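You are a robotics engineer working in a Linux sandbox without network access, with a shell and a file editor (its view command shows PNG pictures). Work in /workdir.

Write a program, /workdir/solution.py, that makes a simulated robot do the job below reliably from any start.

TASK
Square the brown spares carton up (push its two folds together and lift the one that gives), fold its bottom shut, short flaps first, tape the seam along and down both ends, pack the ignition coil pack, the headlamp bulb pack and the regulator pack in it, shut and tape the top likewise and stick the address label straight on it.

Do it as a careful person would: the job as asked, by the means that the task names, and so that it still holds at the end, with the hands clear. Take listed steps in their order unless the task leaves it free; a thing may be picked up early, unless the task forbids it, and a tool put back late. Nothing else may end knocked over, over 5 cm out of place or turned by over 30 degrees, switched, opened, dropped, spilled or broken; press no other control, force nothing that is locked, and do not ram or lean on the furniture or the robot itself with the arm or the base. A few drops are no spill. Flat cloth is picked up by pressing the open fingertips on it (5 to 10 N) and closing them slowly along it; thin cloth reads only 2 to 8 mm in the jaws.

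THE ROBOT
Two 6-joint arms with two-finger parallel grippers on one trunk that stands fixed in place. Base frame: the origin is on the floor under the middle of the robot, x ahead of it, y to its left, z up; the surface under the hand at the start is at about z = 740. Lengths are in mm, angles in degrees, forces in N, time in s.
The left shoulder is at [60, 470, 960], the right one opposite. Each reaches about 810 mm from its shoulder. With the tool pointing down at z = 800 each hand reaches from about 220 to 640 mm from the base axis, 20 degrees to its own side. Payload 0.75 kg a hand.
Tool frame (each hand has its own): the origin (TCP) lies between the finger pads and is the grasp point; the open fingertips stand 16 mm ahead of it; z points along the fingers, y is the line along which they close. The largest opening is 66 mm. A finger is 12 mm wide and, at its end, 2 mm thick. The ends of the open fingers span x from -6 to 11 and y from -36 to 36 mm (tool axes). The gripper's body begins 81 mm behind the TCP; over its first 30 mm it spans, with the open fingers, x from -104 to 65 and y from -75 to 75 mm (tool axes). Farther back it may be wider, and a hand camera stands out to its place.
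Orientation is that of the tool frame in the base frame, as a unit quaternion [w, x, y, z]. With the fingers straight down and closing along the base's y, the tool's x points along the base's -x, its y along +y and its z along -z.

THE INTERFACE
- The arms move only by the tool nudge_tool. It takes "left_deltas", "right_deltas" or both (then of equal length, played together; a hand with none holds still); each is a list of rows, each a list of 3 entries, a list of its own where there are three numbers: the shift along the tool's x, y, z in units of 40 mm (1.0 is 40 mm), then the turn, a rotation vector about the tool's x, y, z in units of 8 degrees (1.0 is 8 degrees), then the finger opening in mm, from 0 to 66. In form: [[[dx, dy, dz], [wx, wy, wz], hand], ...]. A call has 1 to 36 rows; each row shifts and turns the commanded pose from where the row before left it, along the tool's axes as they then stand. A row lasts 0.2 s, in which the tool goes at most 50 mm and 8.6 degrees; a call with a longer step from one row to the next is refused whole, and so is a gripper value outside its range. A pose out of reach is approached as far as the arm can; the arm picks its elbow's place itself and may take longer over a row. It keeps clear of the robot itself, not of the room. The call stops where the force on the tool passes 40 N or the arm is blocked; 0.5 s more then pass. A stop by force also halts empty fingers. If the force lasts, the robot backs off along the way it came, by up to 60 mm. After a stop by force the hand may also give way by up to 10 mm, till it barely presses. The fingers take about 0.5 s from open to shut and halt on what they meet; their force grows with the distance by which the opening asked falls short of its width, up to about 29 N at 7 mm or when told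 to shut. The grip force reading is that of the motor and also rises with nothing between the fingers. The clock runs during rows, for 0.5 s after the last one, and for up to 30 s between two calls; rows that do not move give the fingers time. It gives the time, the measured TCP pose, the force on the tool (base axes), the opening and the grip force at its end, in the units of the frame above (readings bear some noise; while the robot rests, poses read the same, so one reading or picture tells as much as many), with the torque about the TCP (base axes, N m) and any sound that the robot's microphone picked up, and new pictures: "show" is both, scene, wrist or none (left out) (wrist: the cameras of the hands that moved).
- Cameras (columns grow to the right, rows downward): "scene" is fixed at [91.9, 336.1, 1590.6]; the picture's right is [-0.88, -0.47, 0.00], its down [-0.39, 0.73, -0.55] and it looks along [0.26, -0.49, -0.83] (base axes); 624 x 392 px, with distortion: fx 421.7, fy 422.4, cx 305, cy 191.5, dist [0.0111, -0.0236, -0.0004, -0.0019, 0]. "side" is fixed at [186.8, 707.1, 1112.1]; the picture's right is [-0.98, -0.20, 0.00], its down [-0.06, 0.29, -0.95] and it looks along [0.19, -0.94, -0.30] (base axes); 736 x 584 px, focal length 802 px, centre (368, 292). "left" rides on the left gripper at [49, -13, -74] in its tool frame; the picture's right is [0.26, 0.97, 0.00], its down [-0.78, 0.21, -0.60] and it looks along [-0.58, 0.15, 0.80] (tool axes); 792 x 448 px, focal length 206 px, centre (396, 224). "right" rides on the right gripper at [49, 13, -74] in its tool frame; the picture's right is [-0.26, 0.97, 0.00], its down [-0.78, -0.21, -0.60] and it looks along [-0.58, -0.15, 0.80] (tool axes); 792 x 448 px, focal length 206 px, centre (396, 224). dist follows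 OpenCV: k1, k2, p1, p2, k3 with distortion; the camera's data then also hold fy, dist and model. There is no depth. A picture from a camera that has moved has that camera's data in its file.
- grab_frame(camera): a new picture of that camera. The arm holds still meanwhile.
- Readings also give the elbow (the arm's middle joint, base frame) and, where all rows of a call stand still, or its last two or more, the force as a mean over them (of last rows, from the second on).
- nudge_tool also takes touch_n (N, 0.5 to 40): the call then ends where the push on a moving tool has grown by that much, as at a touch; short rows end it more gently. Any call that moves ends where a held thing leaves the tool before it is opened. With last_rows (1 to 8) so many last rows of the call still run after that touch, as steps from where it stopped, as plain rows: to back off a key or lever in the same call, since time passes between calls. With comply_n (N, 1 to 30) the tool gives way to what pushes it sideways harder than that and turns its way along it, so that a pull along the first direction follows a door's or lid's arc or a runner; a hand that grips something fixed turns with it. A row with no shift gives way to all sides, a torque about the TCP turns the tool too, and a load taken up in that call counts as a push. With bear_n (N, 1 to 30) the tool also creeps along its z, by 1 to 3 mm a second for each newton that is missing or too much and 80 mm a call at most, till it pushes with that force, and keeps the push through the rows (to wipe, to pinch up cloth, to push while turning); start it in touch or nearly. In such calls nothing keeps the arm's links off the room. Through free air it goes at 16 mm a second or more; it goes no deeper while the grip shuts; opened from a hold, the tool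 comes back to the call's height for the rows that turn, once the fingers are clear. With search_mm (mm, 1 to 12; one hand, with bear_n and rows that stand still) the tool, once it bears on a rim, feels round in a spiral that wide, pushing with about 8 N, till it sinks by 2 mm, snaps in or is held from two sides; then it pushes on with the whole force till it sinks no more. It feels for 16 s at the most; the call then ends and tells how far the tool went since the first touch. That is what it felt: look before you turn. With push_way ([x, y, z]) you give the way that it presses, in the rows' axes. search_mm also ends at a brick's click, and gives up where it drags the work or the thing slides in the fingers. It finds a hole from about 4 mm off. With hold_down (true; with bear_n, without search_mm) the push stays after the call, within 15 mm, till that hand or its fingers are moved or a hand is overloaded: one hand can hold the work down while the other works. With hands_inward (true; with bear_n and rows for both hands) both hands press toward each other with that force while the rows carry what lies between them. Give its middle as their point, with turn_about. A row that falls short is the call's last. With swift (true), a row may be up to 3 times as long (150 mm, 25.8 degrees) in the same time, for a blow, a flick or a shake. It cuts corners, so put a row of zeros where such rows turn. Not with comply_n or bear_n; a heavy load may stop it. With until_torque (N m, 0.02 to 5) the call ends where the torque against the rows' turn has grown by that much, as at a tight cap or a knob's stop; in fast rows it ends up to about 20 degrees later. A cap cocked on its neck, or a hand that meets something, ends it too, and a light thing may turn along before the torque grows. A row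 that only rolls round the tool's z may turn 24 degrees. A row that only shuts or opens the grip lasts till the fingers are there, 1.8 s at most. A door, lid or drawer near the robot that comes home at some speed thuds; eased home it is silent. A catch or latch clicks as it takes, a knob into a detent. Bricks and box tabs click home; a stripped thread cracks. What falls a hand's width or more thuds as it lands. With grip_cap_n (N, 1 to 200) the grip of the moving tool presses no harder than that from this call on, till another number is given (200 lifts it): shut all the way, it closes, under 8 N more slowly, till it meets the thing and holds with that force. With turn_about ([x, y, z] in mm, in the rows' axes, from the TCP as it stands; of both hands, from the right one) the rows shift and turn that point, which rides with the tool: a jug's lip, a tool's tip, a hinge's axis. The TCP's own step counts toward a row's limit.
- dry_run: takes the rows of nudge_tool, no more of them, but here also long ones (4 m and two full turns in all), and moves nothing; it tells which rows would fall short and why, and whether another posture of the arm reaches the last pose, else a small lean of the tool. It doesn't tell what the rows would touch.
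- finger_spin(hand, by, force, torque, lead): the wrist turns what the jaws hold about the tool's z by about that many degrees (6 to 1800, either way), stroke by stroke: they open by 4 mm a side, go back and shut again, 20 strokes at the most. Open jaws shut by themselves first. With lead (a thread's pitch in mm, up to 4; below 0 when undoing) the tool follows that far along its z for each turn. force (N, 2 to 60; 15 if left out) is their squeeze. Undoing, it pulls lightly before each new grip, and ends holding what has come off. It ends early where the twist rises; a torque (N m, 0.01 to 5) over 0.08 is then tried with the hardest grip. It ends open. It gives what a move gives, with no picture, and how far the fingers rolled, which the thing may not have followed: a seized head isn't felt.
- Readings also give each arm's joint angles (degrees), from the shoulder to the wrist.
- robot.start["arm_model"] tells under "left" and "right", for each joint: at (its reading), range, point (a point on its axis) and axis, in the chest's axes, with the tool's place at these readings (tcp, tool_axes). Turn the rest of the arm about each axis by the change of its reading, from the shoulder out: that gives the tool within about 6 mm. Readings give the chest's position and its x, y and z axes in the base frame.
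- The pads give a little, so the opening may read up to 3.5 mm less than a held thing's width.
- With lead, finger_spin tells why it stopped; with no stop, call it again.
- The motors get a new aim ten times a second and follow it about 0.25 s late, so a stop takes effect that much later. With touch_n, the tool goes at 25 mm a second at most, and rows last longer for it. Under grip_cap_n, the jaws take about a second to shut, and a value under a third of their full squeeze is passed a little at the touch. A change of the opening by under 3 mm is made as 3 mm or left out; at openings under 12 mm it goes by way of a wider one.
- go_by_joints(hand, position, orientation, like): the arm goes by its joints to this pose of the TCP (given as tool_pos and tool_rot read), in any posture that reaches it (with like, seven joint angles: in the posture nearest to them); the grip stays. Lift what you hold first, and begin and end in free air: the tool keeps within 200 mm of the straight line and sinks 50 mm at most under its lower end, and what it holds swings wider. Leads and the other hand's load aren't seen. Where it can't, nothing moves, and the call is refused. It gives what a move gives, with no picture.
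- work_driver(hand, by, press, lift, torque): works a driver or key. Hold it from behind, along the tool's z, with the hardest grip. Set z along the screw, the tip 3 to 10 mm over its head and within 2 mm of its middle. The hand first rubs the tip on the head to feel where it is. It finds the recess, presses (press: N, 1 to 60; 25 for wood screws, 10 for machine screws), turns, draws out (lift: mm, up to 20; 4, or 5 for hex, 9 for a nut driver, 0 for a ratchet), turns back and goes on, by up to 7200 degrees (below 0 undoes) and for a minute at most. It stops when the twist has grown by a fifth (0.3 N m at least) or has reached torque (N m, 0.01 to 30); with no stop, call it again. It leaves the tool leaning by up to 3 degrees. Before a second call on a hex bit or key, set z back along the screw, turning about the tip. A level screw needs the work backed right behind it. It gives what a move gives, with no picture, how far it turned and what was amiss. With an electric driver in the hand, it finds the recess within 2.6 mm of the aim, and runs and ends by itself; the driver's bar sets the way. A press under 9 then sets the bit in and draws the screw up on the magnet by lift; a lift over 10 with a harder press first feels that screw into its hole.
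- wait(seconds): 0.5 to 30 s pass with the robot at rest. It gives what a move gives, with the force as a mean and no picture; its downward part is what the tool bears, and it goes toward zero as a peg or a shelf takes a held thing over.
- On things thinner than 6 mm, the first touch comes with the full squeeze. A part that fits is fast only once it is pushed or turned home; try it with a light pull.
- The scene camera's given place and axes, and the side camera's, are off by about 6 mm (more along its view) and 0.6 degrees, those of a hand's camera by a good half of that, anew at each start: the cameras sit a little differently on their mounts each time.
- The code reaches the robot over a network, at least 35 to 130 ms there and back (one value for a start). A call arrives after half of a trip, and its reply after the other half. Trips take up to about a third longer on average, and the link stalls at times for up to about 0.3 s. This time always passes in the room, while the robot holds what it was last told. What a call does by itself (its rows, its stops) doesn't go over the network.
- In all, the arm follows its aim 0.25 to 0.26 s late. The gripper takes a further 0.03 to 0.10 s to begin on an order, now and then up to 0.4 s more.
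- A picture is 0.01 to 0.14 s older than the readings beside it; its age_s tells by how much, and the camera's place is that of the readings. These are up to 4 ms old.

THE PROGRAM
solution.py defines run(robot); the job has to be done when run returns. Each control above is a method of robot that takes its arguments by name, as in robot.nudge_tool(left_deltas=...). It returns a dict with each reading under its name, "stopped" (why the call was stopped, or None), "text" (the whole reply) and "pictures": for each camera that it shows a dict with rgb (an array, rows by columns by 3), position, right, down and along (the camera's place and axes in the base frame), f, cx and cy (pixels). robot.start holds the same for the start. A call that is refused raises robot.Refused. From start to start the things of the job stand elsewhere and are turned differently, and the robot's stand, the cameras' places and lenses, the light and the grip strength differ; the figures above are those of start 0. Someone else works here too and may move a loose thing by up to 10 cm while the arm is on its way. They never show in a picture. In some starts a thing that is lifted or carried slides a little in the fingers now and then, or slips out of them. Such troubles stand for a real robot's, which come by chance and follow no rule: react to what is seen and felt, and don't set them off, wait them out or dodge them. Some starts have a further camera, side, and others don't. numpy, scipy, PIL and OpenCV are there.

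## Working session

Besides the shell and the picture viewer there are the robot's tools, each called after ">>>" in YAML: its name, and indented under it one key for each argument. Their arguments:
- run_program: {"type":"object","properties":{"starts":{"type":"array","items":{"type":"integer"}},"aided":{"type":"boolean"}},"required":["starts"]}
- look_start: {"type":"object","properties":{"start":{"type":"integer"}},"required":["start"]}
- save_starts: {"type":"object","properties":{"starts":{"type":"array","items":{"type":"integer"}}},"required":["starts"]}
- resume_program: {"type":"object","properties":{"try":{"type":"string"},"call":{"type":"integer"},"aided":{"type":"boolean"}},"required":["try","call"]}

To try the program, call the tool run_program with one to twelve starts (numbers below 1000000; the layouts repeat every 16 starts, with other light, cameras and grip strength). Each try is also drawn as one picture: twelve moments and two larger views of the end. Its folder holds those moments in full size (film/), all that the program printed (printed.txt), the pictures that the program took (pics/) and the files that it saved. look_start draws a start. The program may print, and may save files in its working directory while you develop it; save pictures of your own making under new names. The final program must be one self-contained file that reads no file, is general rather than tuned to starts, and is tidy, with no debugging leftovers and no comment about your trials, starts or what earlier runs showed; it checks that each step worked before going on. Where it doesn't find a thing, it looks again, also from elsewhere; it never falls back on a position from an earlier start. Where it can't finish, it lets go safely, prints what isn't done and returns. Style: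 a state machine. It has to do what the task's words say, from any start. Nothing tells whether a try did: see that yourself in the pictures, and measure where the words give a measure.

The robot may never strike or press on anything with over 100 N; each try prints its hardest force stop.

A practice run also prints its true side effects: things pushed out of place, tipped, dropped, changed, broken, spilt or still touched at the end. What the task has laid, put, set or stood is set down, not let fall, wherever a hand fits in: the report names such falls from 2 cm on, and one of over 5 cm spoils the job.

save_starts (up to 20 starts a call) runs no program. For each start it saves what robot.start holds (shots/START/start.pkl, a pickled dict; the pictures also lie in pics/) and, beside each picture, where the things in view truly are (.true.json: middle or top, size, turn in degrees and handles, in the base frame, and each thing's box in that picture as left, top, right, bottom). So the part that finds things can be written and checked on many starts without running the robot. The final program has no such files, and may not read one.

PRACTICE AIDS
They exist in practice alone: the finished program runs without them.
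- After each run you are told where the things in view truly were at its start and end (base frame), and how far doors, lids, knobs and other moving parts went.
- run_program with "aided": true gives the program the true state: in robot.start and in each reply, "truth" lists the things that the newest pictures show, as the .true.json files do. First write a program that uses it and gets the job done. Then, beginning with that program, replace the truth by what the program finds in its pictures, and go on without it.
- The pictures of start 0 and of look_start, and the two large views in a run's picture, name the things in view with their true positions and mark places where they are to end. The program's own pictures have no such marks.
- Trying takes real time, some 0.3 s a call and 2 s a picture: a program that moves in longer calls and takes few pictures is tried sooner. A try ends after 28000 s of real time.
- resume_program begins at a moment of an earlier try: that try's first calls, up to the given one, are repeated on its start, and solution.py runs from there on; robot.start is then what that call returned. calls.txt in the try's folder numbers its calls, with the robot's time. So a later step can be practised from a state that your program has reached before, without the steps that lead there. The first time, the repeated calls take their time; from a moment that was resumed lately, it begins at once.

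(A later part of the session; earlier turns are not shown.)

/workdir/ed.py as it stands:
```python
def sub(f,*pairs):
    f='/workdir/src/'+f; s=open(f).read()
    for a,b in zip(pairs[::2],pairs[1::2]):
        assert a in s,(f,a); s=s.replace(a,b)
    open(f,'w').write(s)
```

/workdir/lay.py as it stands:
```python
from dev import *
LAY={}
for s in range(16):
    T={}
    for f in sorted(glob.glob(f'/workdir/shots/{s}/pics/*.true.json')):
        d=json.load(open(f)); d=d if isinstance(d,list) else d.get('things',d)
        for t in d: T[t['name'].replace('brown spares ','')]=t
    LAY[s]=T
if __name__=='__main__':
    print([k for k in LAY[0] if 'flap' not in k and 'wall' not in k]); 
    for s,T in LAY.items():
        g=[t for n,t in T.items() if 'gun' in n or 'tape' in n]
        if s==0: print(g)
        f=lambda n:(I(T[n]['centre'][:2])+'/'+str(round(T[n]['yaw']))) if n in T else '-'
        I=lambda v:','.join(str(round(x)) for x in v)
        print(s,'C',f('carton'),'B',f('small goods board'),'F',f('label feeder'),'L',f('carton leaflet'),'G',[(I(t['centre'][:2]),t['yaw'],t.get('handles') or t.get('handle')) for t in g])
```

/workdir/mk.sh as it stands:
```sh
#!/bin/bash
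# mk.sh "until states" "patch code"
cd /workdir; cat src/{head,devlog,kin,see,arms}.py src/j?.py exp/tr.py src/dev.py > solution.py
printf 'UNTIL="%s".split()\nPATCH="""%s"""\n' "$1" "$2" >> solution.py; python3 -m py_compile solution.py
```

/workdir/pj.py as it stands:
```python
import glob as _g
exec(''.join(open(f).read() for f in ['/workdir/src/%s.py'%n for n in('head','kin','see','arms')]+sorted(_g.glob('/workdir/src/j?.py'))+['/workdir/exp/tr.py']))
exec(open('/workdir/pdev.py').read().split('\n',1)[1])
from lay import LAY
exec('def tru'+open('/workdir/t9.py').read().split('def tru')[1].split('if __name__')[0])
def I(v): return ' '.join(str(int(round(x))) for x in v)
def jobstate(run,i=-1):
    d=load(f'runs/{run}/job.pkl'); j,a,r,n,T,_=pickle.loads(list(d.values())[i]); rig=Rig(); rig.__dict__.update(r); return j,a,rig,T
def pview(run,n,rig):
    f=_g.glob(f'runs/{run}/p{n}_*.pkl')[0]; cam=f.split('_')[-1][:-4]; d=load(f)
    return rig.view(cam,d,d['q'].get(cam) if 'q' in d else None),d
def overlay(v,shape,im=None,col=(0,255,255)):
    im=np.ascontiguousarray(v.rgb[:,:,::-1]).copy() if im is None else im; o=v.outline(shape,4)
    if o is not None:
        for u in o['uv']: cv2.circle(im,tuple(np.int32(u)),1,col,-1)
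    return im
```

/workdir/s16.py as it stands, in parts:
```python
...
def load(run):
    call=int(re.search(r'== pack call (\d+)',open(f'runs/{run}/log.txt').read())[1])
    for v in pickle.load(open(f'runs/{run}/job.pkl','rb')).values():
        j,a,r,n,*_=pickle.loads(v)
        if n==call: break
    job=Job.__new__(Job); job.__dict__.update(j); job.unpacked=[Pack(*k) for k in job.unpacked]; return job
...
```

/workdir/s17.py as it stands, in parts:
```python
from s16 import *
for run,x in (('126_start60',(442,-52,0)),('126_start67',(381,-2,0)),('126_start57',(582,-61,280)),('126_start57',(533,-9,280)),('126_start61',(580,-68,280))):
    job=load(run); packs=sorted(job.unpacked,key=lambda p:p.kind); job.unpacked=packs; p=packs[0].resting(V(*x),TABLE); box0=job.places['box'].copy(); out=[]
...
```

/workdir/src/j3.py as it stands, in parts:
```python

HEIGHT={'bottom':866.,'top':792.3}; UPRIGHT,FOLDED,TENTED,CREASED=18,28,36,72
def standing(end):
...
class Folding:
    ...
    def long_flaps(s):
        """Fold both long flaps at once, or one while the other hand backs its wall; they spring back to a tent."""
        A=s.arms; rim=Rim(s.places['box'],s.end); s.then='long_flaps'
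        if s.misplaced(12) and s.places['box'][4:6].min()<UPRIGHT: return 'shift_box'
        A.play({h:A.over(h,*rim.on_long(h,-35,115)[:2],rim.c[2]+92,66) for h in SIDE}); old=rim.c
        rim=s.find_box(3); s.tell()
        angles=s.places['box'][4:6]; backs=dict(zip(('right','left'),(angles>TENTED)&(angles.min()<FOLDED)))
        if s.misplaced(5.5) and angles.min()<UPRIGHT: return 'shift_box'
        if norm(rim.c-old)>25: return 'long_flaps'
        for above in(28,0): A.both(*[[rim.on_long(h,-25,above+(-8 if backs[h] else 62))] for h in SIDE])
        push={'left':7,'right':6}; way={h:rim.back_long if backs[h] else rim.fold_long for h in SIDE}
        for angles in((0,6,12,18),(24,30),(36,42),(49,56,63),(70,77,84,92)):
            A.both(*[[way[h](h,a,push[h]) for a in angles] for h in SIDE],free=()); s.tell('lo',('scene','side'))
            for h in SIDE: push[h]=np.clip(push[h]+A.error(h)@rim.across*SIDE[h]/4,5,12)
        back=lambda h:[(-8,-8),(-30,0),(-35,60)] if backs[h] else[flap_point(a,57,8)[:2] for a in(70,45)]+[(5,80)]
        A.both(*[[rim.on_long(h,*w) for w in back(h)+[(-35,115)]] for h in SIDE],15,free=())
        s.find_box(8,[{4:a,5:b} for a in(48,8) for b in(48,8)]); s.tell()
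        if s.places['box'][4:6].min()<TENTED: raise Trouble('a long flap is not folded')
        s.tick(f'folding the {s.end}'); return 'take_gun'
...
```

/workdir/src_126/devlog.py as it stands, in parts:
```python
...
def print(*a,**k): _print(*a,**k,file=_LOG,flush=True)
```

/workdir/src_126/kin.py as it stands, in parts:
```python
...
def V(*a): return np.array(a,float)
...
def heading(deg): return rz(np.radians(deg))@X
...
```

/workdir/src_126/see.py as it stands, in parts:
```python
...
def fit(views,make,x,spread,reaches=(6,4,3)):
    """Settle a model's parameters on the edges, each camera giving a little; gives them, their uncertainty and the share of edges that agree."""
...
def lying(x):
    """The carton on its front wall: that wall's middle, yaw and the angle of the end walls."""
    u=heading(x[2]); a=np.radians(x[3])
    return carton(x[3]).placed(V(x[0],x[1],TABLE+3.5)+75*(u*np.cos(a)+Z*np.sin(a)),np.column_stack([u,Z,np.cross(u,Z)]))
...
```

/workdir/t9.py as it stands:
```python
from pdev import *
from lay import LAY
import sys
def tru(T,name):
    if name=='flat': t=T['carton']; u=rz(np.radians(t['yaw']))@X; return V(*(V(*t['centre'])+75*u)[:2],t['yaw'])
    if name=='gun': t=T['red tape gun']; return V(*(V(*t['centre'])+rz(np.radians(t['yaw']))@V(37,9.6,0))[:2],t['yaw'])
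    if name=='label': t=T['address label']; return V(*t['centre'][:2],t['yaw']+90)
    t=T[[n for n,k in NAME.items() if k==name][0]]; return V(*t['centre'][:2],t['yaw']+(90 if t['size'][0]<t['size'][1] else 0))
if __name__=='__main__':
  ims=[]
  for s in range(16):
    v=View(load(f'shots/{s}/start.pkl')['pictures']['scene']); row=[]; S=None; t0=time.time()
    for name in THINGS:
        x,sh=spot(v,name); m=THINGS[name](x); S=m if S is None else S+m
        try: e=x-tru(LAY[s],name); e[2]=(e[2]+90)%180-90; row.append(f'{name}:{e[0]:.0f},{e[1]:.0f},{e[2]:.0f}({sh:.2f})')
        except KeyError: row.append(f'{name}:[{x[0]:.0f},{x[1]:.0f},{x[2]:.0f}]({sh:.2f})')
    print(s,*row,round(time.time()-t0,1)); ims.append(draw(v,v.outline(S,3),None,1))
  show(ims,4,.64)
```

>>> resume_program:
  try: "126_start60"
  call: 226
  aided: true

```text
start 60: the program ran to its end; ended at 648 s after 185 calls; force stops 0; side effects: none; picture: runs/128_start60/film.png
truly, at the start (base frame, mm): brown spares carton middle [426.0, -217.0, 742.0], turned -80.0 degrees; ignition coil pack middle [378.0, 177.0, 770.0], turned -87.0 degrees; brown spares carton inside top [382.0, -225.0, 818.0], turned -80.0 degrees; headlamp bulb pack middle [340.0, 66.0, 771.0], turned -87.0 degrees; regulator pack middle [430.0, 72.0, 767.0], turned -87.0 degrees; address label middle [552.0, 95.0, 815.0], turned -76.0 degrees; small goods board middle [382.0, 109.0, 744.0], turned -87.0 degrees; brown spares carton left bottom flap middle [336.0, -198.0, 748.0], turned to 0.0 degrees (shut 90.0, open 0.0); brown spares carton left wall middle [419.0, -182.0, 748.0], turned to 2.0 degrees (shut 90.0, open 0.0); brown spares carton front bottom flap middle [338.0, -233.0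, 742.0], turned to 0.0 degrees (shut 90.0, open 0.0); brown spares carton left top flap middle [503.0, -167.0, 748.0], turned to 0.0 degrees (shut 90.0, open 0.0); label feeder middle [577.0, 101.0, 777.0], turned -76.0 degrees; brown spares carton front top flap middle [513.0, -201.0, 742.0], turned to 0.0 degrees (shut 90.0, open 0.0); brown spares carton back bottom flap middle [365.0, -380.0, 751.0], turned to 0.0 degrees (shut 90.0, open 0.0); brown spares carton back wall middle [453.0, -364.0, 751.0], turned to 178.0 degrees (shut 90.0, open 0.0); brown spares carton back top flap middle [540.0, -348.0, 751.0], turned to 0.0 degrees (shut 90.0, open 0.0)
truly, at the end (base frame, mm): brown spares carton middle [314.0, -252.0, 792.0], turned 135.0 degrees; ignition coil pack middle [389.0, -209.0, 767.0], turned -45.0 degrees; regulator pack middle [379.0, -181.0, 808.0], turned 46.0 degrees; address label middle [552.0, 95.0, 815.0], turned -76.0 degrees; brown spares carton right top flap middle [307.0, -136.0, 864.0], turned to 48.4 degrees (shut 90.0, open 0.0); brown spares carton left top flap middle [426.0, -257.0, 867.0], turned to 42.1 degrees (shut 90.0, open 0.0); brown spares carton right wall middle [286.0, -117.0, 792.0], turned to 87.4 degrees (shut 90.0, open 0.0); brown spares carton left wall middle [445.0, -274.0, 792.0], turned to 87.4 degrees (shut 90.0, open 0.0); brown spares carton back top flap middle [418.0, -138.0, 881.0], turned to -1.3 degrees (shut 90.0, open 0.0); brown spares carton front top flap middle [314.0, -253.0, 881.0], turned to -0.2 degrees (shut 90.0, open 0.0); brown spares carton right bottom flap middle [315.0, -143.0, 746.0], turned to 89.9 degrees (shut 90.0, open 0.0); brown spares carton back wall middle [418.0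, -139.0, 792.0], turned to 92.6 degrees (shut 90.0, open 0.0); brown spares carton back bottom flap middle [391.0, -166.0, 742.0], turned to 90.2 degrees (shut 90.0, open 0.0); brown spares carton front bottom flap middle [341.0, -225.0, 742.0], turned to 90.2 degrees (shut 90.0, open 0.0); small goods board middle [382.0, 109.0, 744.0], turned -87.0 degrees; carton leaflet middle [793.0, -279.0, 873.0], turned -105.0 degrees
truly, parts that move: brown spares carton left bottom flap turns from 90 (shut) to 0 (open) degrees: 0 at the start, 0 to 172 on the way, 89.9 at the end; brown spares carton left wall turns from 90 (shut) to 0 (open) degrees: 2 at the start, 2 to 135 on the way, 87.4 at the end; brown spares carton front bottom flap turns from 90 (shut) to 0 (open) degrees: 0 at the start, 0 to 90.5 on the way, 90.2 at the end; brown spares carton left top flap turns from 90 (shut) to 0 (open) degrees: 0 at the start, 0 to 84.8 on the way, 42.1 at the end; brown spares carton front top flap turns from 90 (shut) to 0 (open) degrees: 0 at the start, -0.2 to 1.8 on the way, -0.2 at the end; brown spares carton back bottom flap turns from 90 (shut) to 0 (open) degrees: 0 at the start, -9.1 to 90.4 on the way, 90.2 at the end; brown spares carton back wall turns from 90 (shut) to 0 (open) degrees: 178 at the start, 45 to 178 on the way, 92.6 at the end; brown spares carton back top flap turns from 90 (shut) to 0 (open) degrees: 0 at the start, -3.3 to 1.6 on the way, -1.3 at the end
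```

```bash
cd /workdir && cut -c1-150 runs/128_start60/log.txt | grep -v "^   T"; for f in runs/12[26]_start*/log.txt runs/112*/log.txt; do grep -B3 -E "^== take_gun|^long_flaps: a" $f | grep found | awk -F'[][]' '{split($2,a,", "); if(length(a)==8) printf "%d/%d ",a[5],a[6]}'; done
```

```text
resumed (np.float64(0.30000000000001137), '/workdir/runs/126_start60/job.pkl')
== pack call 226 t=460 real=0
   found 229 [337.2, 66.4, 93.5] [1.1 1. ] 0.81
== stow call 238 t=474 real=15
   held 240 [18.4 -1.8 12. ] 0.69
   found 243 [363.0, -195.6, -45.1, 92.8, 4.1, 2.2, -1.4, -1.7] [1.3 1.4] 0.58
   inside 0.099
== pack call 257 t=493 real=43
relay right 11 442 -52 0 761 0 0 [-5.  0. 14.] 330 50 300 770 0 0
   found 263 [442.9, -49.1, 0.7] [1.1 1.1] 0.8
   held 274 [-5.1 -0.4 16.1] 0.83
== pack call 279 t=515 real=70
   found 282 [329.7, 49.0, 480.1] [1.1 1.3] 0.88
== stow call 291 t=530 real=84
   held 293 [18.4 14.7 13.7] 0.68
   found 296 [363.2, -197.3, -44.9, 93.1, 4.2, 3.0, -3.0, -0.3] [1.2 1.3] 0.53
   inside 0.086
== pack call 310 t=550 real=115
relay left 12 426 70 -87 767 0 0 [25.  0. 20.] 410 50 20 767 0 0
   found 316 [425.7, 70.6, -86.5] [1. 1.] 0.8
   held 327 [25.   0.1 19.5] 0.76
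== pack call 332 t=576 real=147
   found 335 [409.3, 49.9, 19.8] [1. 1.] 0.9
== stow call 344 t=589 real=160
   held 346 [20.   1.2 10.6] 0.85
   found 349 [362.9, -197.4, -44.4, 92.5, 2.1, 2.6, -3.6, -1.0] [1.2 1.3] 0.55
   inside 0.118
== pack call 363 t=606 real=188
== spread call 363 t=606 real=188
   found 370 [363.4, -194.0, -44.2, 92.4, 1.3, 2.8, 2.5, 0.1] [1.  1.1] 0.56
== short_flaps call 382 t=625 real=214
   found 387 [363.1, -196.1, -44.3, 92.3, -0.2, 1.4, 3.8, 0.0] [0.8 0.8] 0.62
   found 410 [362.2, -195.5, -44.8, 91.2, 0.8, 1.5, 1.2, 45.1] [0.8 0.8] 0.67
== crease_short call 407 t=644 real=251
== end call 411 t=644 real=251
46/46 43/46 45/45 44/45 46/46 46/46 44/47 44/47 45/46 45/46 46/45 46/46 48/46 45/46 46/46 45/46 46/46 47/46 46/45 46/46 48/46 45/46 43/47 45/48 42/47 45/46 47/45 12/37 10/42 12/41 45/45 31/47 47/49 45/46 45/47 43/11 47/48 31/46 47/48 44/46 44/46 45/44 46/46 45/45 45/45 46/45 45/46 48/48 47/47 1/2 45/46 0/0 45/47 2/-1 45/46 2/-1 46/44 2/-1 46/45 2/3 47/44 1/0 39/46 1/-1 45/45 0/0 44/46 2/0 47/45 1/0 47/44 0/2 45/46 0/0 45/47 1/-1 43/46 1/0 43/47 2/0 47/46 1/0 45/46 0/-6 46/46 
```

```bash
cd /workdir && python3 - <<'EOF'
from ed import sub
sub('j3.py',"(angles>TENTED)&(angles.min()<FOLDED)","(angles>FOLDED)&(angles.min()<FOLDED)","=18,28,36,72","=18,28,40,72")
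EOF
./mk.sh "" "AIDED=True; UNTIL=['take_gun','crease_short']"
```

```text
(no output)
```

>>> resume_program:
  try: "126_start67"
  call: 208
  aided: true

```text
start 67: the program ran to its end; ended at 680 s after 204 calls; force stops 0; side effects: none; picture: runs/129_start67/film.png
truly, at the start (base frame, mm): brown spares carton middle [432.0, -141.0, 742.0], turned -85.0 degrees; ignition coil pack middle [382.0, 248.0, 770.0], turned -90.0 degrees; brown spares carton inside top [388.0, -145.0, 818.0], turned -85.0 degrees; headlamp bulb pack middle [337.0, 140.0, 771.0], turned -90.0 degrees; regulator pack middle [427.0, 140.0, 767.0], turned -90.0 degrees; address label middle [590.0, 170.0, 815.0], turned -83.0 degrees; brown spares carton left bottom flap middle [345.0, -113.0, 748.0], turned to 0.0 degrees (shut 90.0, open 0.0); brown spares carton front bottom flap middle [344.0, -149.0, 742.0], turned to 0.0 degrees (shut 90.0, open 0.0); brown spares carton left wall middle [430.0, -106.0, 748.0], turned to 2.0 degrees (shut 90.0, open 0.0); brown spares carton left top flap middle [514.0, -99.0, 748.0], turned to 0.0 degrees (shut 90.0, open 0.0); brown spares carton back bottom flap middle [356.0, -298.0, 751.0], turned to 0.0 degrees (shut 90.0, open 0.0); brown spares carton back wall middle [445.0, -291.0, 751.0], turned to 178.0 degrees (shut 90.0, open 0.0); brown spares carton front top flap middle [521.0, -134.0, 742.0], turned to 0.0 degrees (shut 90.0, open 0.0); brown spares carton back top flap middle [533.0, -283.0, 751.0], turned to 0.0 degrees (shut 90.0, open 0.0); small goods board middle [382.0, 180.0, 744.0], turned -90.0 degrees; label feeder middle [616.0, 173.0, 777.0], turned -83.0 degrees
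truly, at the end (base frame, mm): brown spares carton middle [322.0, -246.0, 792.0], turned 133.0 degrees; ignition coil pack middle [399.0, -204.0, 767.0], turned 133.0 degrees; regulator pack middle [389.0, -175.0, 808.0], turned -136.0 degrees; address label middle [590.0, 170.0, 815.0], turned -83.0 degrees; brown spares carton right top flap middle [319.0, -128.0, 866.0], turned to 45.6 degrees (shut 90.0, open 0.0); brown spares carton left top flap middle [434.0, -255.0, 868.0], turned to 41.7 degrees (shut 90.0, open 0.0); brown spares carton right wall middle [300.0, -109.0, 792.0], turned to 87.4 degrees (shut 90.0, open 0.0); brown spares carton left wall middle [452.0, -273.0, 792.0], turned to 87.4 degrees (shut 90.0, open 0.0); brown spares carton front top flap middle [322.0, -246.0, 881.0], turned to -0.0 degrees (shut 90.0, open 0.0); brown spares carton back top flap middle [430.0, -136.0, 881.0], turned to -1.2 degrees (shut 90.0, open 0.0); brown spares carton right bottom flap middle [327.0, -136.0, 746.0], turned to 89.9 degrees (shut 90.0, open 0.0); brown spares carton back wall middle [430.0, -136.0, 792.0], turned to 92.6 degrees (shut 90.0, open 0.0); brown spares carton back bottom flap middle [402.0, -162.0, 742.0], turned to 90.2 degrees (shut 90.0, open 0.0); brown spares carton front bottom flap middle [350.0, -220.0, 742.0], turned to 90.2 degrees (shut 90.0, open 0.0); red tape gun middle [435.0, -550.0, 769.0], turned 8.0 degrees; carton leaflet middle [781.0, -186.0, 873.0], turned -102.0 degrees
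truly, parts that move: brown spares carton left bottom flap turns from 90 (shut) to 0 (open) degrees: 0 at the start, 0 to 172 on the way, 89.9 at the end; brown spares carton front bottom flap turns from 90 (shut) to 0 (open) degrees: 0 at the start, 0 to 90.4 on the way, 90.2 at the end; brown spares carton left wall turns from 90 (shut) to 0 (open) degrees: 2 at the start, 2 to 135 on the way, 87.4 at the end; brown spares carton left top flap turns from 90 (shut) to 0 (open) degrees: 0 at the start, 0 to 82.9 on the way, 41.7 at the end; brown spares carton back bottom flap turns from 90 (shut) to 0 (open) degrees: 0 at the start, -8.3 to 90.5 on the way, 90.2 at the end; brown spares carton back wall turns from 90 (shut) to 0 (open) degrees: 178 at the start, 45 to 178 on the way, 92.6 at the end; brown spares carton front top flap turns from 90 (shut) to 0 (open) degrees: 0 at the start, 0 to 2.7 on the way, -0 at the end; brown spares carton back top flap turns from 90 (shut) to 0 (open) degrees: 0 at the start, -3.9 to 1.7 on the way, -1.2 at the end
```

```bash
cd /workdir && cut -c1-150 runs/129_start67/log.txt | grep -v "^   T"
```

```text
resumed (np.float64(0.30000000000001137), '/workdir/runs/126_start67/job.pkl')
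== pack call 208 t=460 real=0
relay left 13 338 141 -89 772 0 0 [15.  0. 20.] 330 110 80 772 0 0
   found 211 [338.4, 142.1, -89.4] [1.1 1. ] 0.89
   held 222 [15.3 -0.8 19.1] 0.87
== pack call 227 t=488 real=37
   found 230 [332.1, 105.7, 80.3] [1. 1.] 0.9
== stow call 239 t=502 real=52
   held 241 [21.   1.6  8.5] 0.6
   found 244 [383.0, -185.0, -45.4, 92.4, 2.2, 1.8, -2.3, -1.8] [1.1 1.3] 0.56
   inside 0.105
== pack call 258 t=522 real=82
relay left 12 380 -1 0 761 0 0 [ 45. -18.  14.] 370 30 0 761 0 0
   found 264 [381.3, -1.2, -0.5] [1.  1.1] 0.85
   held 275 [ 45.  -22.6  13.3] 0.7
== pack call 280 t=547 real=113
   found 283 [365.8, 30.8, 0.5] [1.3 1. ] 0.89
== stow call 292 t=560 real=127
   held 294 [19.  14.4 13.3] 0.98
   found 297 [383.3, -185.0, -45.7, 92.6, 4.9, 1.7, -3.3, -0.9] [1.2 1.3] 0.57
   inside 0.085
== pack call 311 t=580 real=159
relay left 13 428 142 -89 767 0 0 [15.  0. 20.] 430 30 260 758 0 0
   found 317 [428.4, 141.9, -89.2] [1.1 1. ] 0.89
   held 328 [16.6  1.2 17.5] 0.68
== pack call 333 t=604 real=189
   found 336 [431.8, 35.5, 440.3] [1.1 1. ] 0.79
== stow call 345 t=617 real=203
   held 347 [18.9 -0.8  9.6] 0.68
   found 350 [382.7, -185.2, -45.9, 93.2, 4.3, 1.8, -2.5, -1.7] [1.1 1.3] 0.58
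   inside 0.11
== pack call 364 t=635 real=231
== spread call 364 t=635 real=231
   found 371 [378.5, -185.2, -46.1, 93.4, 2.4, 1.5, 3.1, -1.8] [1.  1.1] 0.59
== short_flaps call 383 t=655 real=259
   found 388 [379.0, -187.9, -45.6, 91.9, 1.5, 1.9, 3.6, -0.1] [0.8 0.8] 0.64
   found 411 [379.5, -187.4, -45.9, 91.9, 1.4, 1.9, 1.8, 43.3] [0.8 0.8] 0.67
== crease_short call 408 t=676 real=298
== end call 412 t=676 real=298
```

```bash
cd /workdir && ./mk.sh "" "AIDED=True; UNTIL=['take_gun','crease_short']; JOB.aside=True; JOB.then='pack'; JOB.state='shift_box'"
```

```text
(no output)
```

>>> resume_program:
  try: "126_start67"
  call: 208
  aided: true

```text
start 67: the program ran to its end; ended at 743 s after 240 calls; force stops 0; side effects: none; picture: runs/130_start67/film.png
truly, at the start (base frame, mm): brown spares carton middle [432.0, -141.0, 742.0], turned -85.0 degrees; ignition coil pack middle [382.0, 248.0, 770.0], turned -90.0 degrees; brown spares carton inside top [388.0, -145.0, 818.0], turned -85.0 degrees; headlamp bulb pack middle [337.0, 140.0, 771.0], turned -90.0 degrees; regulator pack middle [427.0, 140.0, 767.0], turned -90.0 degrees; address label middle [590.0, 170.0, 815.0], turned -83.0 degrees; brown spares carton left bottom flap middle [345.0, -113.0, 748.0], turned to 0.0 degrees (shut 90.0, open 0.0); brown spares carton front bottom flap middle [344.0, -149.0, 742.0], turned to 0.0 degrees (shut 90.0, open 0.0); brown spares carton left wall middle [430.0, -106.0, 748.0], turned to 2.0 degrees (shut 90.0, open 0.0); brown spares carton left top flap middle [514.0, -99.0, 748.0], turned to 0.0 degrees (shut 90.0, open 0.0); brown spares carton back bottom flap middle [356.0, -298.0, 751.0], turned to 0.0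 degrees (shut 90.0, open 0.0); brown spares carton back wall middle [445.0, -291.0, 751.0], turned to 178.0 degrees (shut 90.0, open 0.0); brown spares carton front top flap middle [521.0, -134.0, 742.0], turned to 0.0 degrees (shut 90.0, open 0.0); brown spares carton back top flap middle [533.0, -283.0, 751.0], turned to 0.0 degrees (shut 90.0, open 0.0); small goods board middle [382.0, 180.0, 744.0], turned -90.0 degrees; label feeder middle [616.0, 173.0, 777.0], turned -83.0 degrees
truly, at the end (base frame, mm): brown spares carton middle [322.0, -242.0, 792.0], turned 133.0 degrees; ignition coil pack middle [362.0, -162.0, 767.0], turned 133.0 degrees; regulator pack middle [390.0, -171.0, 808.0], turned 44.0 degrees; address label middle [590.0, 170.0, 815.0], turned -83.0 degrees; brown spares carton left top flap middle [434.0, -252.0, 867.0], turned to 42.4 degrees (shut 90.0, open 0.0); brown spares carton right top flap middle [320.0, -126.0, 865.0], turned to 46.9 degrees (shut 90.0, open 0.0); brown spares carton right wall middle [300.0, -106.0, 792.0], turned to 87.4 degrees (shut 90.0, open 0.0); brown spares carton left wall middle [452.0, -270.0, 792.0], turned to 87.4 degrees (shut 90.0, open 0.0); brown spares carton front top flap middle [322.0, -243.0, 881.0], turned to -0.2 degrees (shut 90.0, open 0.0); brown spares carton back top flap middle [431.0, -133.0, 881.0], turned to -1.3 degrees (shut 90.0, open 0.0); brown spares carton back wall middle [430.0, -134.0, 792.0], turned to 92.6 degrees (shut 90.0, open 0.0); brown spares carton back bottom flap middle [402.0, -160.0, 742.0], turned to 90.2 degrees (shut 90.0, open 0.0); brown spares carton front bottom flap middle [350.0, -217.0, 742.0], turned to 90.2 degrees (shut 90.0, open 0.0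); red tape gun middle [435.0, -550.0, 769.0], turned 8.0 degrees; small goods board middle [382.0, 180.0, 744.0], turned -90.0 degrees; carton leaflet middle [781.0, -186.0, 873.0], turned -102.0 degrees
truly, parts that move: brown spares carton left bottom flap turns from 90 (shut) to 0 (open) degrees: 0 at the start, 0 to 90.7 on the way, 89.9 at the end; brown spares carton front bottom flap turns from 90 (shut) to 0 (open) degrees: 0 at the start, 0 to 90.3 on the way, 90.2 at the end; brown spares carton left wall turns from 90 (shut) to 0 (open) degrees: 2 at the start, 2 to 87.4 on the way, 87.4 at the end; brown spares carton left top flap turns from 90 (shut) to 0 (open) degrees: 0 at the start, 0 to 85 on the way, 42.4 at the end; brown spares carton back bottom flap turns from 90 (shut) to 0 (open) degrees: 0 at the start, 0 to 90.4 on the way, 90.2 at the end; brown spares carton back wall turns from 90 (shut) to 0 (open) degrees: 178 at the start, 92.6 to 178 on the way, 92.6 at the end; brown spares carton front top flap turns from 90 (shut) to 0 (open) degrees: 0 at the start, -0.7 to 0 on the way, -0.2 at the end; brown spares carton back top flap turns from 90 (shut) to 0 (open) degrees: 0 at the start, -2.9 to 0.2 on the way, -1.3 at the end
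```

```bash
cd /workdir && cut -c1-150 runs/130_start67/log.txt | grep -v "^   T"; ./mk.sh "" "AIDED=True; UNTIL=['take_gun','crease_short']"
```

```text
resumed (np.float64(0.30000000000001137), '/workdir/runs/126_start67/job.pkl')
== shift_box call 208 t=460 real=0
   found 212 [381.6, -185.4, -46.0, 92.6, 2.2, 2.6, 1.7, -0.6] [1.  0.9] 0.64
== place_box call 217 t=472 real=15
== pack call 221 t=479 real=25
   found 224 [379.0, -0.4, -0.6] [1.3 1. ] 0.82
  STOP 233 stopped in row 4 (right hand): the held thing left the tool; the commanded pose is now the measured one
pack: what was held has left the fingers
== recover call 233 t=494 real=43
== find_pack call 240 t=499 real=47
   inside 0.0
tumbled 380 -6 -2 762 1 -1 | 379 -5 -1 762 0 0 42.0 0.73 | 379 -6 -1 761 0 0 45.0 0.78 | 379 -7 0 761 -1 -7 42.0 0.75 ['339 142 -90', '428 142 -89']
== pack call 249 t=516 real=65
   found 253 [377.2, -3.4, -0.8] [1.3 1. ] 0.78
== stow call 262 t=532 real=81
   held 264 [19.6 14.6 12.1] 0.96
   found 267 [378.7, -255.0, -46.0, 93.9, 3.9, 2.3, -0.3, -2.5] [1.2 1.3] 0.5
   inside 0.117
== pack call 281 t=553 real=114
relay left 15 339 142 -90 772 0 0 [15.  0. 20.] 330 50 0 762 0 0
   found 287 [338.4, 142.3, -89.4] [1.1 1. ] 0.9
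   held 298 [16.2 -1.3 20.7] 0.8
== pack call 303 t=583 real=151
   found 306 [329.8, 52.1, -0.1] [1.  1.1] 0.8
== stow call 315 t=597 real=165
   held 317 [19.6 -1.3 12. ] 0.68
   found 320 [376.3, -255.2, -46.0, 93.5, 4.6, 1.6, -0.9, -3.2] [1.3 1.3] 0.53
   inside 0.059
== pack call 334 t=618 real=196
relay left 13 428 142 -89 767 0 0 [15.  0. 20.] 430 30 20 758 0 0
   found 340 [427.9, 142.1, -89.3] [1.1 1. ] 0.87
   held 351 [16.4  1.1 18.4] 0.77
== pack call 356 t=647 real=233
   found 359 [431.1, 32.6, 20.1] [1.  1.1] 0.9
== stow call 368 t=662 real=248
   held 370 [19.5 -1.1 10.1] 0.85
   found 373 [373.9, -253.6, -46.2, 92.7, 4.2, 3.0, -2.6, -4.3] [1.2 1.3] 0.55
   inside 0.107
== pack call 387 t=680 real=276
== spread call 387 t=680 real=276
   found 394 [370.7, -254.3, -46.1, 93.9, 3.3, -1.9, 3.2, -2.6] [1.  1.1] 0.53
== short_flaps call 406 t=701 real=306
== shift_box call 406 t=701 real=306
   found 411 [368.9, -256.5, -46.0, 92.7, 3.1, -0.3, 3.0, -4.3] [1. 1.] 0.54
== place_box call 416 t=711 real=319
== short_flaps call 420 t=718 real=328
   found 424 [379.6, -184.9, -46.2, 92.0, 1.6, 1.8, 3.6, 0.2] [0.8 0.8] 0.63
   found 447 [378.8, -184.5, -46.9, 91.2, 2.0, 2.2, -1.2, 45.7] [0.8 0.8] 0.63
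== crease_short call 444 t=739 real=369
== end call 448 t=739 real=369
```

>>> resume_program:
  try: "126_start58"
  call: 50
  aided: true

```text
start 58: the program ran to its end; ended at 541 s after 276 calls; force stops 4, the hardest at 40 N; side effects: none; picture: runs/131_start58/film.png
truly, at the start (base frame, mm): brown spares carton middle [472.0, -208.0, 742.0], turned -94.0 degrees; ignition coil pack middle [372.0, 110.0, 770.0], turned -75.0 degrees; brown spares carton inside top [428.0, -205.0, 818.0], turned -94.0 degrees; headlamp bulb pack middle [356.0, -5.0, 771.0], turned -75.0 degrees; regulator pack middle [443.0, 17.0, 767.0], turned -75.0 degrees; address label middle [567.0, 111.0, 815.0], turned -80.0 degrees; small goods board middle [389.0, 45.0, 744.0], turned -75.0 degrees; brown spares carton back bottom flap middle [374.0, -352.0, 751.0], turned to 0.0 degrees (shut 90.0, open 0.0); brown spares carton front bottom flap middle [384.0, -202.0, 742.0], turned to 0.0 degrees (shut 90.0, open 0.0); brown spares carton left bottom flap middle [390.0, -167.0, 748.0], turned to 0.0 degrees (shut 90.0, open 0.0); brown spares carton back wall middle [463.0, -358.0, 751.0], turned to 178.0 degrees (shut 90.0, open 0.0); brown spares carton left wall middle [475.0, -173.0, 748.0], turned to 2.0 degrees (shut 90.0, open 0.0); brown spares carton back top flap middle [551.0, -363.0, 751.0], turned to 0.0 degrees (shut 90.0, open 0.0); brown spares carton front top flap middle [561.0, -214.0, 742.0], turned to 0.0 degrees (shut 90.0, open 0.0); brown spares carton left top flap middle [559.0, -178.0, 748.0], turned to 0.0 degrees (shut 90.0, open 0.0); brown spares carton right top flap middle [545.0, -398.0, 744.0], turned to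 -0.0 degrees (shut 90.0, open 0.0)
truly, at the end (base frame, mm): brown spares carton middle [348.0, -239.0, 742.0], turned -75.0 degrees; ignition coil pack middle [372.0, 110.0, 770.0], turned -75.0 degrees; brown spares carton inside top [305.0, -250.0, 818.0], turned -75.0 degrees; headlamp bulb pack middle [356.0, -6.0, 771.0], turned -75.0 degrees; regulator pack middle [443.0, 17.0, 767.0], turned -75.0 degrees; address label middle [567.0, 111.0, 815.0], turned -80.0 degrees; brown spares carton back bottom flap middle [300.0, -406.0, 763.0], turned to 0.0 degrees (shut 90.0, open 0.0); brown spares carton back wall middle [386.0, -383.0, 763.0], turned to 173.3 degrees (shut 90.0, open 0.0); brown spares carton back top flap middle [472.0, -360.0, 763.0], turned to 0.0 degrees (shut 90.0, open 0.0); brown spares carton front bottom flap middle [262.0, -262.0, 742.0], turned to 0.4 degrees (shut 90.0, open 0.0); brown spares carton right top flap middle [477.0, -395.0, 751.0], turned to 0.1 degrees (shut 90.0, open 0.0); brown spares carton left bottom flap middle [256.0, -226.0, 754.0], turned to -0.0 degrees (shut 90.0, open 0.0); red tape gun middle [490.0, -569.0, 769.0], turned 11.0 degrees; brown spares carton left wall middle [338.0, -204.0, 754.0], turned to 6.7 degrees (shut 90.0, open 0.0); brown spares carton front top flap middle [434.0, -216.0, 742.0], turned to 0.7 degrees (shut 90.0, open 0.0); brown spares carton left top flap middle [421.0, -182.0, 754.0], turned to -0.0 degrees (shut 90.0, open 0.0)
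truly, parts that move: brown spares carton back bottom flap turns from 90 (shut) to 0 (open) degrees: 0 at the start, 0 to 0 on the way, 0 at the end; brown spares carton front bottom flap turns from 90 (shut) to 0 (open) degrees: 0 at the start, 0 to 0.4 on the way, 0.4 at the end; brown spares carton left bottom flap turns from 90 (shut) to 0 (open) degrees: 0 at the start, 0 to 0 on the way, -0 at the end; brown spares carton back wall turns from 90 (shut) to 0 (open) degrees: 178 at the start, 148.7 to 178 on the way, 173.3 at the end; brown spares carton left wall turns from 90 (shut) to 0 (open) degrees: 2 at the start, 2 to 31.3 on the way, 6.7 at the end; brown spares carton back top flap turns from 90 (shut) to 0 (open) degrees: 0 at the start, 0 to 0 on the way, 0 at the end; brown spares carton front top flap turns from 90 (shut) to 0 (open) degrees: 0 at the start, 0 to 0.7 on the way, 0.7 at the end; brown spares carton left top flap turns from 90 (shut) to 0 (open) degrees: 0 at the start, 0 to 0 on the way, -0 at the end
```

```bash
cd /workdir && cut -c1-170 runs/131_start58/log.txt
```

```text
resumed (np.float64(0.09999999999999432), '/workdir/runs/126_start58/job.pkl')
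== recover call 50 t=108 real=0
== inspect call 53 t=113 real=5
inspect [('388 -242 -89 7', np.float64(0.75)), ('388 -242 -89 7', np.float64(0.75)), ('390 -277 -89 37', np.float64(0.17)), ('389 -245 -89 61', np.float64(0.24)), ('389 -
== draw_near call 61 t=129 real=24
== square call 61 t=129 real=24
   found 67 [391.0, -316.4, -89.5] [1.2 0.8] 0.62
plan 7.026284837857588 30 30 33
   T  c 390 -313 750 l -89/-0 hz 0.00 th 5 B 0/0/0/0 T -/0/0/0 | l e 0 2 -3 f -1 1 -4 g0 r e -2 1 -3 f -2 -1 1 g66
   T  c 390 -313 750 l -89/-0 hz 0.00 th 5 B 0/0/0/0 T -/0/0/0 | l e 1 2 -1 f 0 0 0 g0 r e 0 2 -1 f 0 0 1 g66
   T  c 390 -314 750 l -89/-0 hz 0.00 th 5 B 0/0/0/0 T -/0/0/0 | l e 1 0 -1 f -2 -3 1 g0 r e -1 -1 0 f 2 7 -3 g66
gave 14 373.28219365544993 6.292945848836553
   T  c 389 -312 775 l -89/-0 hz -0.00 th 24 B 0/0/0/0 T 0/0/0/0 | l e -1 -3 0 f -2 -8 4 g0 r e 0 -7 3 f 4 19 -12 g66
  STOP 80 stopped in row 5 (left hand): the force on the tool passed its limit at 40 N (the readings are from after the stop); the commanded pose is now the mea
square: stopped in row 5 (left hand): the force on the tool passed its limit at 40 N (the readings are from after the stop); the commanded pose is now the measured one
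   T tr2 c 391 -310 784 l -89/2 hz 0.00 th 27 B 0/0/0/0 T 0/0/0/0 | l e 0 0 0 f 0 0 -1 g0 r e 0 0 0 f 0 0 -2 g66
== recover call 80 t=160 real=59
== inspect call 87 t=165 real=64
inspect [('388 -244 -89 8', np.float64(0.72)), ('388 -244 -89 8', np.float64(0.72)), ('389 -245 -88 46', np.float64(0.21)), ('389 -247 -88 60', np.float64(0.22)), ('389 -
== draw_near call 95 t=181 real=84
== square call 95 t=181 real=84
   found 101 [390.6, -317.8, -89.4] [1.2 0.8] 0.64
plan 7.026284837857588 30 30 33
   T  c 390 -314 750 l -89/-0 hz -0.00 th 5 B 0/0/0/0 T -/0/-/0 | l e -1 2 -3 f 1 -1 -5 g0 r e -2 1 -3 f -1 -1 0 g66
   T  c 390 -314 750 l -89/-0 hz 0.00 th 5 B 0/0/0/0 T -/0/0/0 | l e 0 2 -1 f 0 0 0 g0 r e -1 2 -1 f 0 0 0 g66
   T  c 390 -323 750 l -86/0 hz -0.00 th 5 B 0/0/0/0 T -/0/0/0 | l e -8 -9 0 f -1 1 2 g0 r e -2 5 0 f 1 3 0 g66
gave 14 358.38577480887744 32.18899608784926
square: the carton does not give
   T tr3 c 389 -330 751 l -83/-0 hz -0.00 th 6 B 0/0/0/0 T 0/0/0/0 | l e -18 -18 2 f -2 0 6 g0 r e -7 21 -1 f 1 1 2 g66
== recover call 112 t=211 real=117
== inspect call 119 t=218 real=124
inspect [('379 -264 -82 6', np.float64(0.64)), ('379 -264 -82 6', np.float64(0.64)), ('380 -265 -82 44', np.float64(0.19)), ('380 -266 -82 59', np.float64(0.17)), ('380 -
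== draw_near call 127 t=234 real=143
goal [ 395.  -308.7  -82.2] 9.426935749564597
   found 132 [390.1, -336.7, -82.0] [1.  0.9] 0.62
   found 137 [401.9, -311.7, -83.3] [1.5 1.3] 0.68
   T  c 404 -305 746 l -83/0 hz -0.00 th 2 B 0/0/0/- T 0/0/0/0 | l e -4 0 -10 f 0 3 3 g66 r e 6 -2 3 f 1 6 -15 g65
== square call 139 t=259 real=169
   found 143 [396.8, -308.0, -81.7] [1.2 0.8] 0.63
plan 10 20 30 33
   T  c 400 -302 747 l -80/0 hz -0.00 th 3 B 0/0/0/- T -/0/0/0 | l e 0 1 -3 f 0 0 -3 g0 r e -2 0 -3 f -1 0 0 g66
   T  c 400 -302 747 l -80/0 hz -0.00 th 3 B 0/0/0/- T -/0/0/0 | l e 0 1 -1 f 0 0 0 g0 r e 1 3 0 f 0 0 0 g66
   T  c 400 -309 748 l -78/0 hz -0.00 th 4 B 0/0/0/- T 0/0/0/0 | l e -5 -6 2 f 0 -1 0 g0 r e -4 6 0 f 0 2 -2 g66
gave 14 359.7326924128281 34.17984053036173
square: the carton does not give
   T tr4 c 400 -315 749 l -75/-0 hz 0.00 th 4 B 0/0/0/- T 0/0/0/0 | l e -8 -15 5 f -4 2 4 g0 r e -11 22 -2 f 1 1 1 g66
== recover call 154 t=277 real=191
== inspect call 161 t=284 real=197
inspect [('381 -246 -76 4', np.float64(0.69)), ('382 -248 -75 10', np.float64(0.39)), ('383 -249 -75 45', np.float64(0.18)), ('383 -250 -76 61', np.float64(0.15)), ('384 
== draw_near call 169 t=300 real=217
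goal [ 375.  -309.   -75.5] 9.22524518112698
   found 174 [400.0, -317.5, -75.1] [1.  0.9] 0.62
   found 179 [378.5, -311.7, -75.6] [1.6 1.2] 0.78
   T  c 378 -305 746 l -75/0 hz -0.00 th 2 B 0/0/0/- T 0/0/0/0 | l e -6 1 -9 f -1 4 3 g66 r e 2 -1 3 f -3 2 -14 g66
== square call 181 t=324 real=242
   found 185 [377.1, -310.3, -75.8] [1.2 0.8] 0.58
plan 10 20 20 0
   T  c 377 -306 747 l -75/0 hz -0.00 th 3 B 0/0/0/- T 0/0/0/0 | l e -1 1 -2 f 1 -1 -5 g0 r e -1 1 -3 f -1 -1 -1 g66
   T  c 377 -306 747 l -75/0 hz -0.00 th 3 B 0/0/0/- T 0/0/0/0 | l e -2 0 -1 f 0 0 0 g0 r e 3 1 1 f 0 0 0 g66
   T  c 378 -309 748 l -75/-0 hz -0.00 th 3 B 0/0/0/- T 0/0/0/0 | l e 3 0 -1 f 0 -3 1 g0 r e 0 -4 1 f 0 8 -3 g66
gave 14 372.7288130160221 6.91134647780251
   T  c 375 -305 775 l -76/-0 hz -0.00 th 25 B 0/0/0/- T 0/0/0/0 | l e 3 -1 -1 f -1 -7 4 g0 r e -3 -7 2 f 1 18 -9 g66
  STOP 198 stopped in row 5 (left hand): the force on the tool passed its limit at 40 N (the readings are from after the stop); the commanded pose is now the mea
square: stopped in row 5 (left hand): the force on the tool passed its limit at 40 N (the readings are from after the stop); the commanded pose is now the measured one
   T tr5 c 377 -304 785 l -75/2 hz 0.00 th 28 B 0/0/0/0 T 0/0/0/0 | l e 0 0 0 f 0 0 -1 g0 r e 0 0 0 f 0 0 -2 g66
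== recover call 198 t=345 real=271
== inspect call 205 t=350 real=275
inspect [('357 -238 -76 7', np.float64(0.63)), ('357 -238 -76 7', np.float64(0.63)), ('363 -276 -79 40', np.float64(0.11)), ('358 -239 -76 64', np.float64(0.2)), ('384 -3
== draw_near call 213 t=366 real=295
== square call 213 t=366 real=295
   found 219 [377.1, -310.6, -76.0] [1.1 0.8] 0.64
plan 10 20 20 0
   T  c 376 -307 750 l -75/-0 hz 0.00 th 5 B -/0/0/0 T -/0/0/0 | l e -1 2 -2 f 1 -1 -6 g0 r e -2 0 -3 f 1 0 -1 g66
   T  c 376 -307 750 l -75/-0 hz 0.00 th 5 B -/0/0/0 T -/0/0/0 | l e -1 2 -1 f 0 0 0 g0 r e 2 1 0 f 0 0 0 g66
   T  c 378 -315 750 l -75/-0 hz 0.00 th 5 B -/0/0/0 T 0/0/0/0 | l e 0 -6 1 f 0 -1 1 g0 r e -4 6 1 f 0 3 -2 g66
square: the fingertips missed a fold
   T tr6 c 378 -316 750 l -75/-0 hz 0.00 th 5 B 0/0/0/0 T 0/0/0/0 | l e 0 -6 1 f 0 -1 1 g0 r e -4 6 1 f 0 3 -2 g66
== recover call 228 t=392 real=322
== inspect call 236 t=398 real=327
inspect [('359 -249 -76 6', np.float64(0.63)), ('359 -249 -76 6', np.float64(0.63)), ('361 -251 -75 47', np.float64(0.17)), ('361 -251 -76 58', np.float64(0.17)), ('361 -
== draw_near call 244 t=414 real=346
goal [ 365.  -311.4  -75.6] 10.0
   found 249 [379.2, -322.3, -75.3] [1.  0.9] 0.6
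   found 254 [369.8, -309.5, -74.7] [1.6 1.2] 0.79
   T  c 370 -304 746 l -74/0 hz -0.00 th 2 B 0/0/0/- T 0/0/0/0 | l e -2 1 -6 f 0 0 1 g66 r e 1 -1 3 f -1 4 -16 g65
== square call 256 t=438 real=371
   found 260 [367.2, -309.4, -74.7] [1.2 0.9] 0.48
plan 10 40 0 0
   T  c 369 -304 747 l -74/0 hz -0.00 th 3 B 0/0/0/- T 0/0/0/0 | l e -1 3 -3 f 1 -3 -6 g0 r e -1 -1 -3 f 0 0 -1 g66
   T  c 369 -304 747 l -74/0 hz -0.00 th 3 B 0/0/0/- T 0/0/0/0 | l e 0 2 -1 f 0 0 0 g0 r e 2 2 0 f 0 0 0 g66
   T  c 371 -312 748 l -74/-0 hz -0.00 th 3 B 0/0/0/- T 0/0/0/0 | l e 0 -5 0 f -1 1 3 g0 r e -3 6 2 f 1 3 -6 g66
gave 14 359.49393543309696 30.623734856590318
square: the carton does not give
   T tr7 c 372 -315 749 l -74/-0 hz -0.00 th 4 B 0/0/0/- T 0/0/0/0 | l e 0 -8 2 f -1 0 6 g0 r e -14 22 -1 f 3 1 0 g66
== recover call 271 t=458 real=397
== inspect call 278 t=465 real=404
inspect [('353 -250 -75 4', np.float64(0.62)), ('353 -250 -75 4', np.float64(0.63)), ('354 -251 -75 48', np.float64(0.18)), ('354 -252 -75 60', np.float64(0.17)), ('354 -
== draw_near call 286 t=481 real=423
goal [ 365.  -311.9  -74.7] 10.0
   found 291 [373.7, -322.4, -74.5] [1.  0.9] 0.63
   found 296 [370.6, -313.9, -74.3] [1.6 1.2] 0.79
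   T  c 370 -308 746 l -74/0 hz -0.00 th 2 B 0/0/0/- T 0/0/0/0 | l e -2 -2 -3 f 1 0 1 g66 r e 2 -3 3 f -1 5 -16 g65
== square call 298 t=505 real=446
   found 302 [370.5, -316.0, -74.4] [1.2 0.8] 0.51
plan 10 10 0 0
   T  c 370 -308 747 l -74/0 hz -0.00 th 3 B 0/0/0/- T 0/0/0/0 | l e -1 3 -3 f 1 -2 -5 g0 r e -1 0 -3 f -1 -1 -2 g66
   T  c 370 -308 747 l -74/0 hz -0.00 th 3 B 0/0/0/- T 0/0/0/0 | l e -1 2 -1 f 0 0 0 g0 r e 2 3 0 f 0 0 0 g66
   T  c 372 -315 748 l -74/0 hz -0.00 th 4 B 0/0/0/- T 0/0/0/0 | l e 1 -1 -1 f 1 -4 0 g0 r e 0 -3 1 f 1 8 -4 g66
gave 14 372.38015792281624 7.283403279328525
   T  c 369 -311 776 l -75/-0 hz -0.00 th 25 B 0/0/0/- T 0/0/0/0 | l e 2 -3 -1 f 1 -7 3 g0 r e -3 -7 4 f 3 19 -14 g66
  STOP 315 stopped in row 6 (left hand): the force on the tool passed its limit at 40 N (the readings are from after the stop); the commanded pose is now the mea
square: stopped in row 6 (left hand): the force on the tool passed its limit at 40 N (the readings are from after the stop); the commanded pose is now the measured one
   T tr8 c 369 -306 789 l -75/2 hz -0.00 th 31 B 0/0/0/0 T 0/0/0/0 | l e 0 0 0 f 0 -1 -1 g0 r e 0 0 0 f 0 0 -2 g66
== finish call 315 t=526 real=476
   T n c 367 -311 752 l -75/0 hz 0.00 th 7 B 0/0/0/0 T -/0/-/0 | l e -2 3 -7 f 0 1 0 g66 r e -1 1 -1 f 0 0 0 g66
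Not done: squaring the carton, folding the bottom, taping the bottom, packing, folding the top, taping the top, sticking the label on straight
== end call 326 t=541 real=489
```

```bash
cd /workdir && ls runs/131_start58 | grep -v "^p[0-9]\|png" ; sed -n 24,32p runs/131_start58/calls.txt | cut -c1-220; cat > s19.py <<'EOF'
from pj import *
run='131_start58'; j,a,rig,T=jobstate(run)
for n,x,true in((67,(391,-316,-89.5),5),(101,(390.6,-317.8,-89.4),5),(143,(396.8,-308,-81.7),3),(185,(377,-310,-75.8),3),(219,(377,-310,-76),5),(260,(367,-309,-74.7),3),(302,(370,-316,-74.4),3)):
    views=[pview(run,k,rig)[0] for k in(n-2,n-1,n)]; make=lambda x:lying(np.r_[x[:3]-heading(x[2])*75,x[3]])
    print(n,true,*[f"{np.round(r[0],1)} {r[1][3]:.1f} {r[2]:.2f}" for a0 in(2,7) for r in[fit(views,make,V(*x,a0),(8,8,5,3),(8,6,4,3))]])
for run in('126_start56','126_start57','126_start58','126_start59','126_start60','126_start61','126_start62','126_start63'):
    j,a,rig,T=jobstate(run); L=open(f'runs/{run}/log.txt').read().split('== square')[1].split('found ')[1]; n=int(L.split()[0]); x=eval(L[L.index('['):L.index(']')+1])
    views=[pview(run,k,rig)[0] for k in(n-2,n-1,n)]
    print(run,*[f"{np.round(r[0],1)} {r[1][3]:.1f} {r[2]:.2f}" for a0 in(2,7) for r in[fit(views,make,V(*x,a0),(8,8,5,3),(8,6,4,3))]])
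EOF
python3 s19.py
```

```text
calls.txt
film
job.pkl
log.txt
pics
printed.txt
solution.py
24 76.9 s nudge_tool
25 79.5 s nudge_tool
26 79.5 s grab_frame
27 79.6 s grab_frame
28 81.2 s nudge_tool
29 81.3 s grab_frame
30 81.4 s grab_frame
31 83.0 s nudge_tool
32 83.1 s grab_frame
67 5 [ 391.6 -316.   -89.4    6.5] 0.5 0.62 [ 391.4 -316.1  -89.4    6.6] 0.5 0.62
101 5 [ 391.3 -317.2  -89.2    6.9] 0.4 0.64 [ 391.2 -317.4  -89.2    7.1] 0.4 0.64
143 3 [ 401.2 -305.4  -80.5    2.8] 0.4 0.63 [ 401.1 -305.4  -80.5    2.8] 0.4 0.64
185 3 [ 380.  -307.7  -74.7    1.5] 0.4 0.60 [ 378.8 -308.3  -75.     2.4] 0.4 0.57
219 5 [ 377.7 -309.8  -75.8    5.8] 0.5 0.63 [ 377.6 -309.9  -75.8    6. ] 0.5 0.63
260 3 [ 371.3 -307.7  -74.2    1.8] 0.4 0.52 [ 367.2 -309.4  -74.7    5.9] 0.5 0.48
302 3 [ 372.5 -311.8  -73.9    1.7] 0.5 0.53 [ 368.7 -313.2  -74.3    5. ] 0.5 0.48
126_start56 [ 387.3 -271.8  -94.2    2.6] 0.4 0.67 [ 387.2 -271.9  -94.3    2.8] 0.4 0.68
126_start57 [ 440.9 -216.6  -76.2    2.2] 0.4 0.71 [ 440.8 -216.7  -76.3    2.5] 0.4 0.71
126_start58 [ 388.1 -318.8  -90.9    2.3] 0.4 0.66 [ 388.  -319.   -91.     2.5] 0.4 0.66
126_start59 [ 371.9 -254.8  -98.4    1.2] 0.4 0.62 [ 371.8 -254.8  -98.4    1.3] 0.4 0.62
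126_start60 [ 438.5 -288.2  -79.7    1.4] 0.3 0.66 [ 438.4 -288.3  -79.7    1.5] 0.3 0.67
126_start61 [ 418.2 -216.2  -76.1    1.8] 0.4 0.70 [ 418.1 -216.3  -76.1    1.9] 0.4 0.70
126_start62 [ 428.3 -173.6  -82.7    1.8] 0.4 0.69 [ 428.5 -171.3  -82.8    1.9] 0.4 0.64
126_start63 [ 429.3 -199.1  -95.     1.2] 0.4 0.66 [ 428.  -196.5  -95.6    3. ] 0.4 0.60
```

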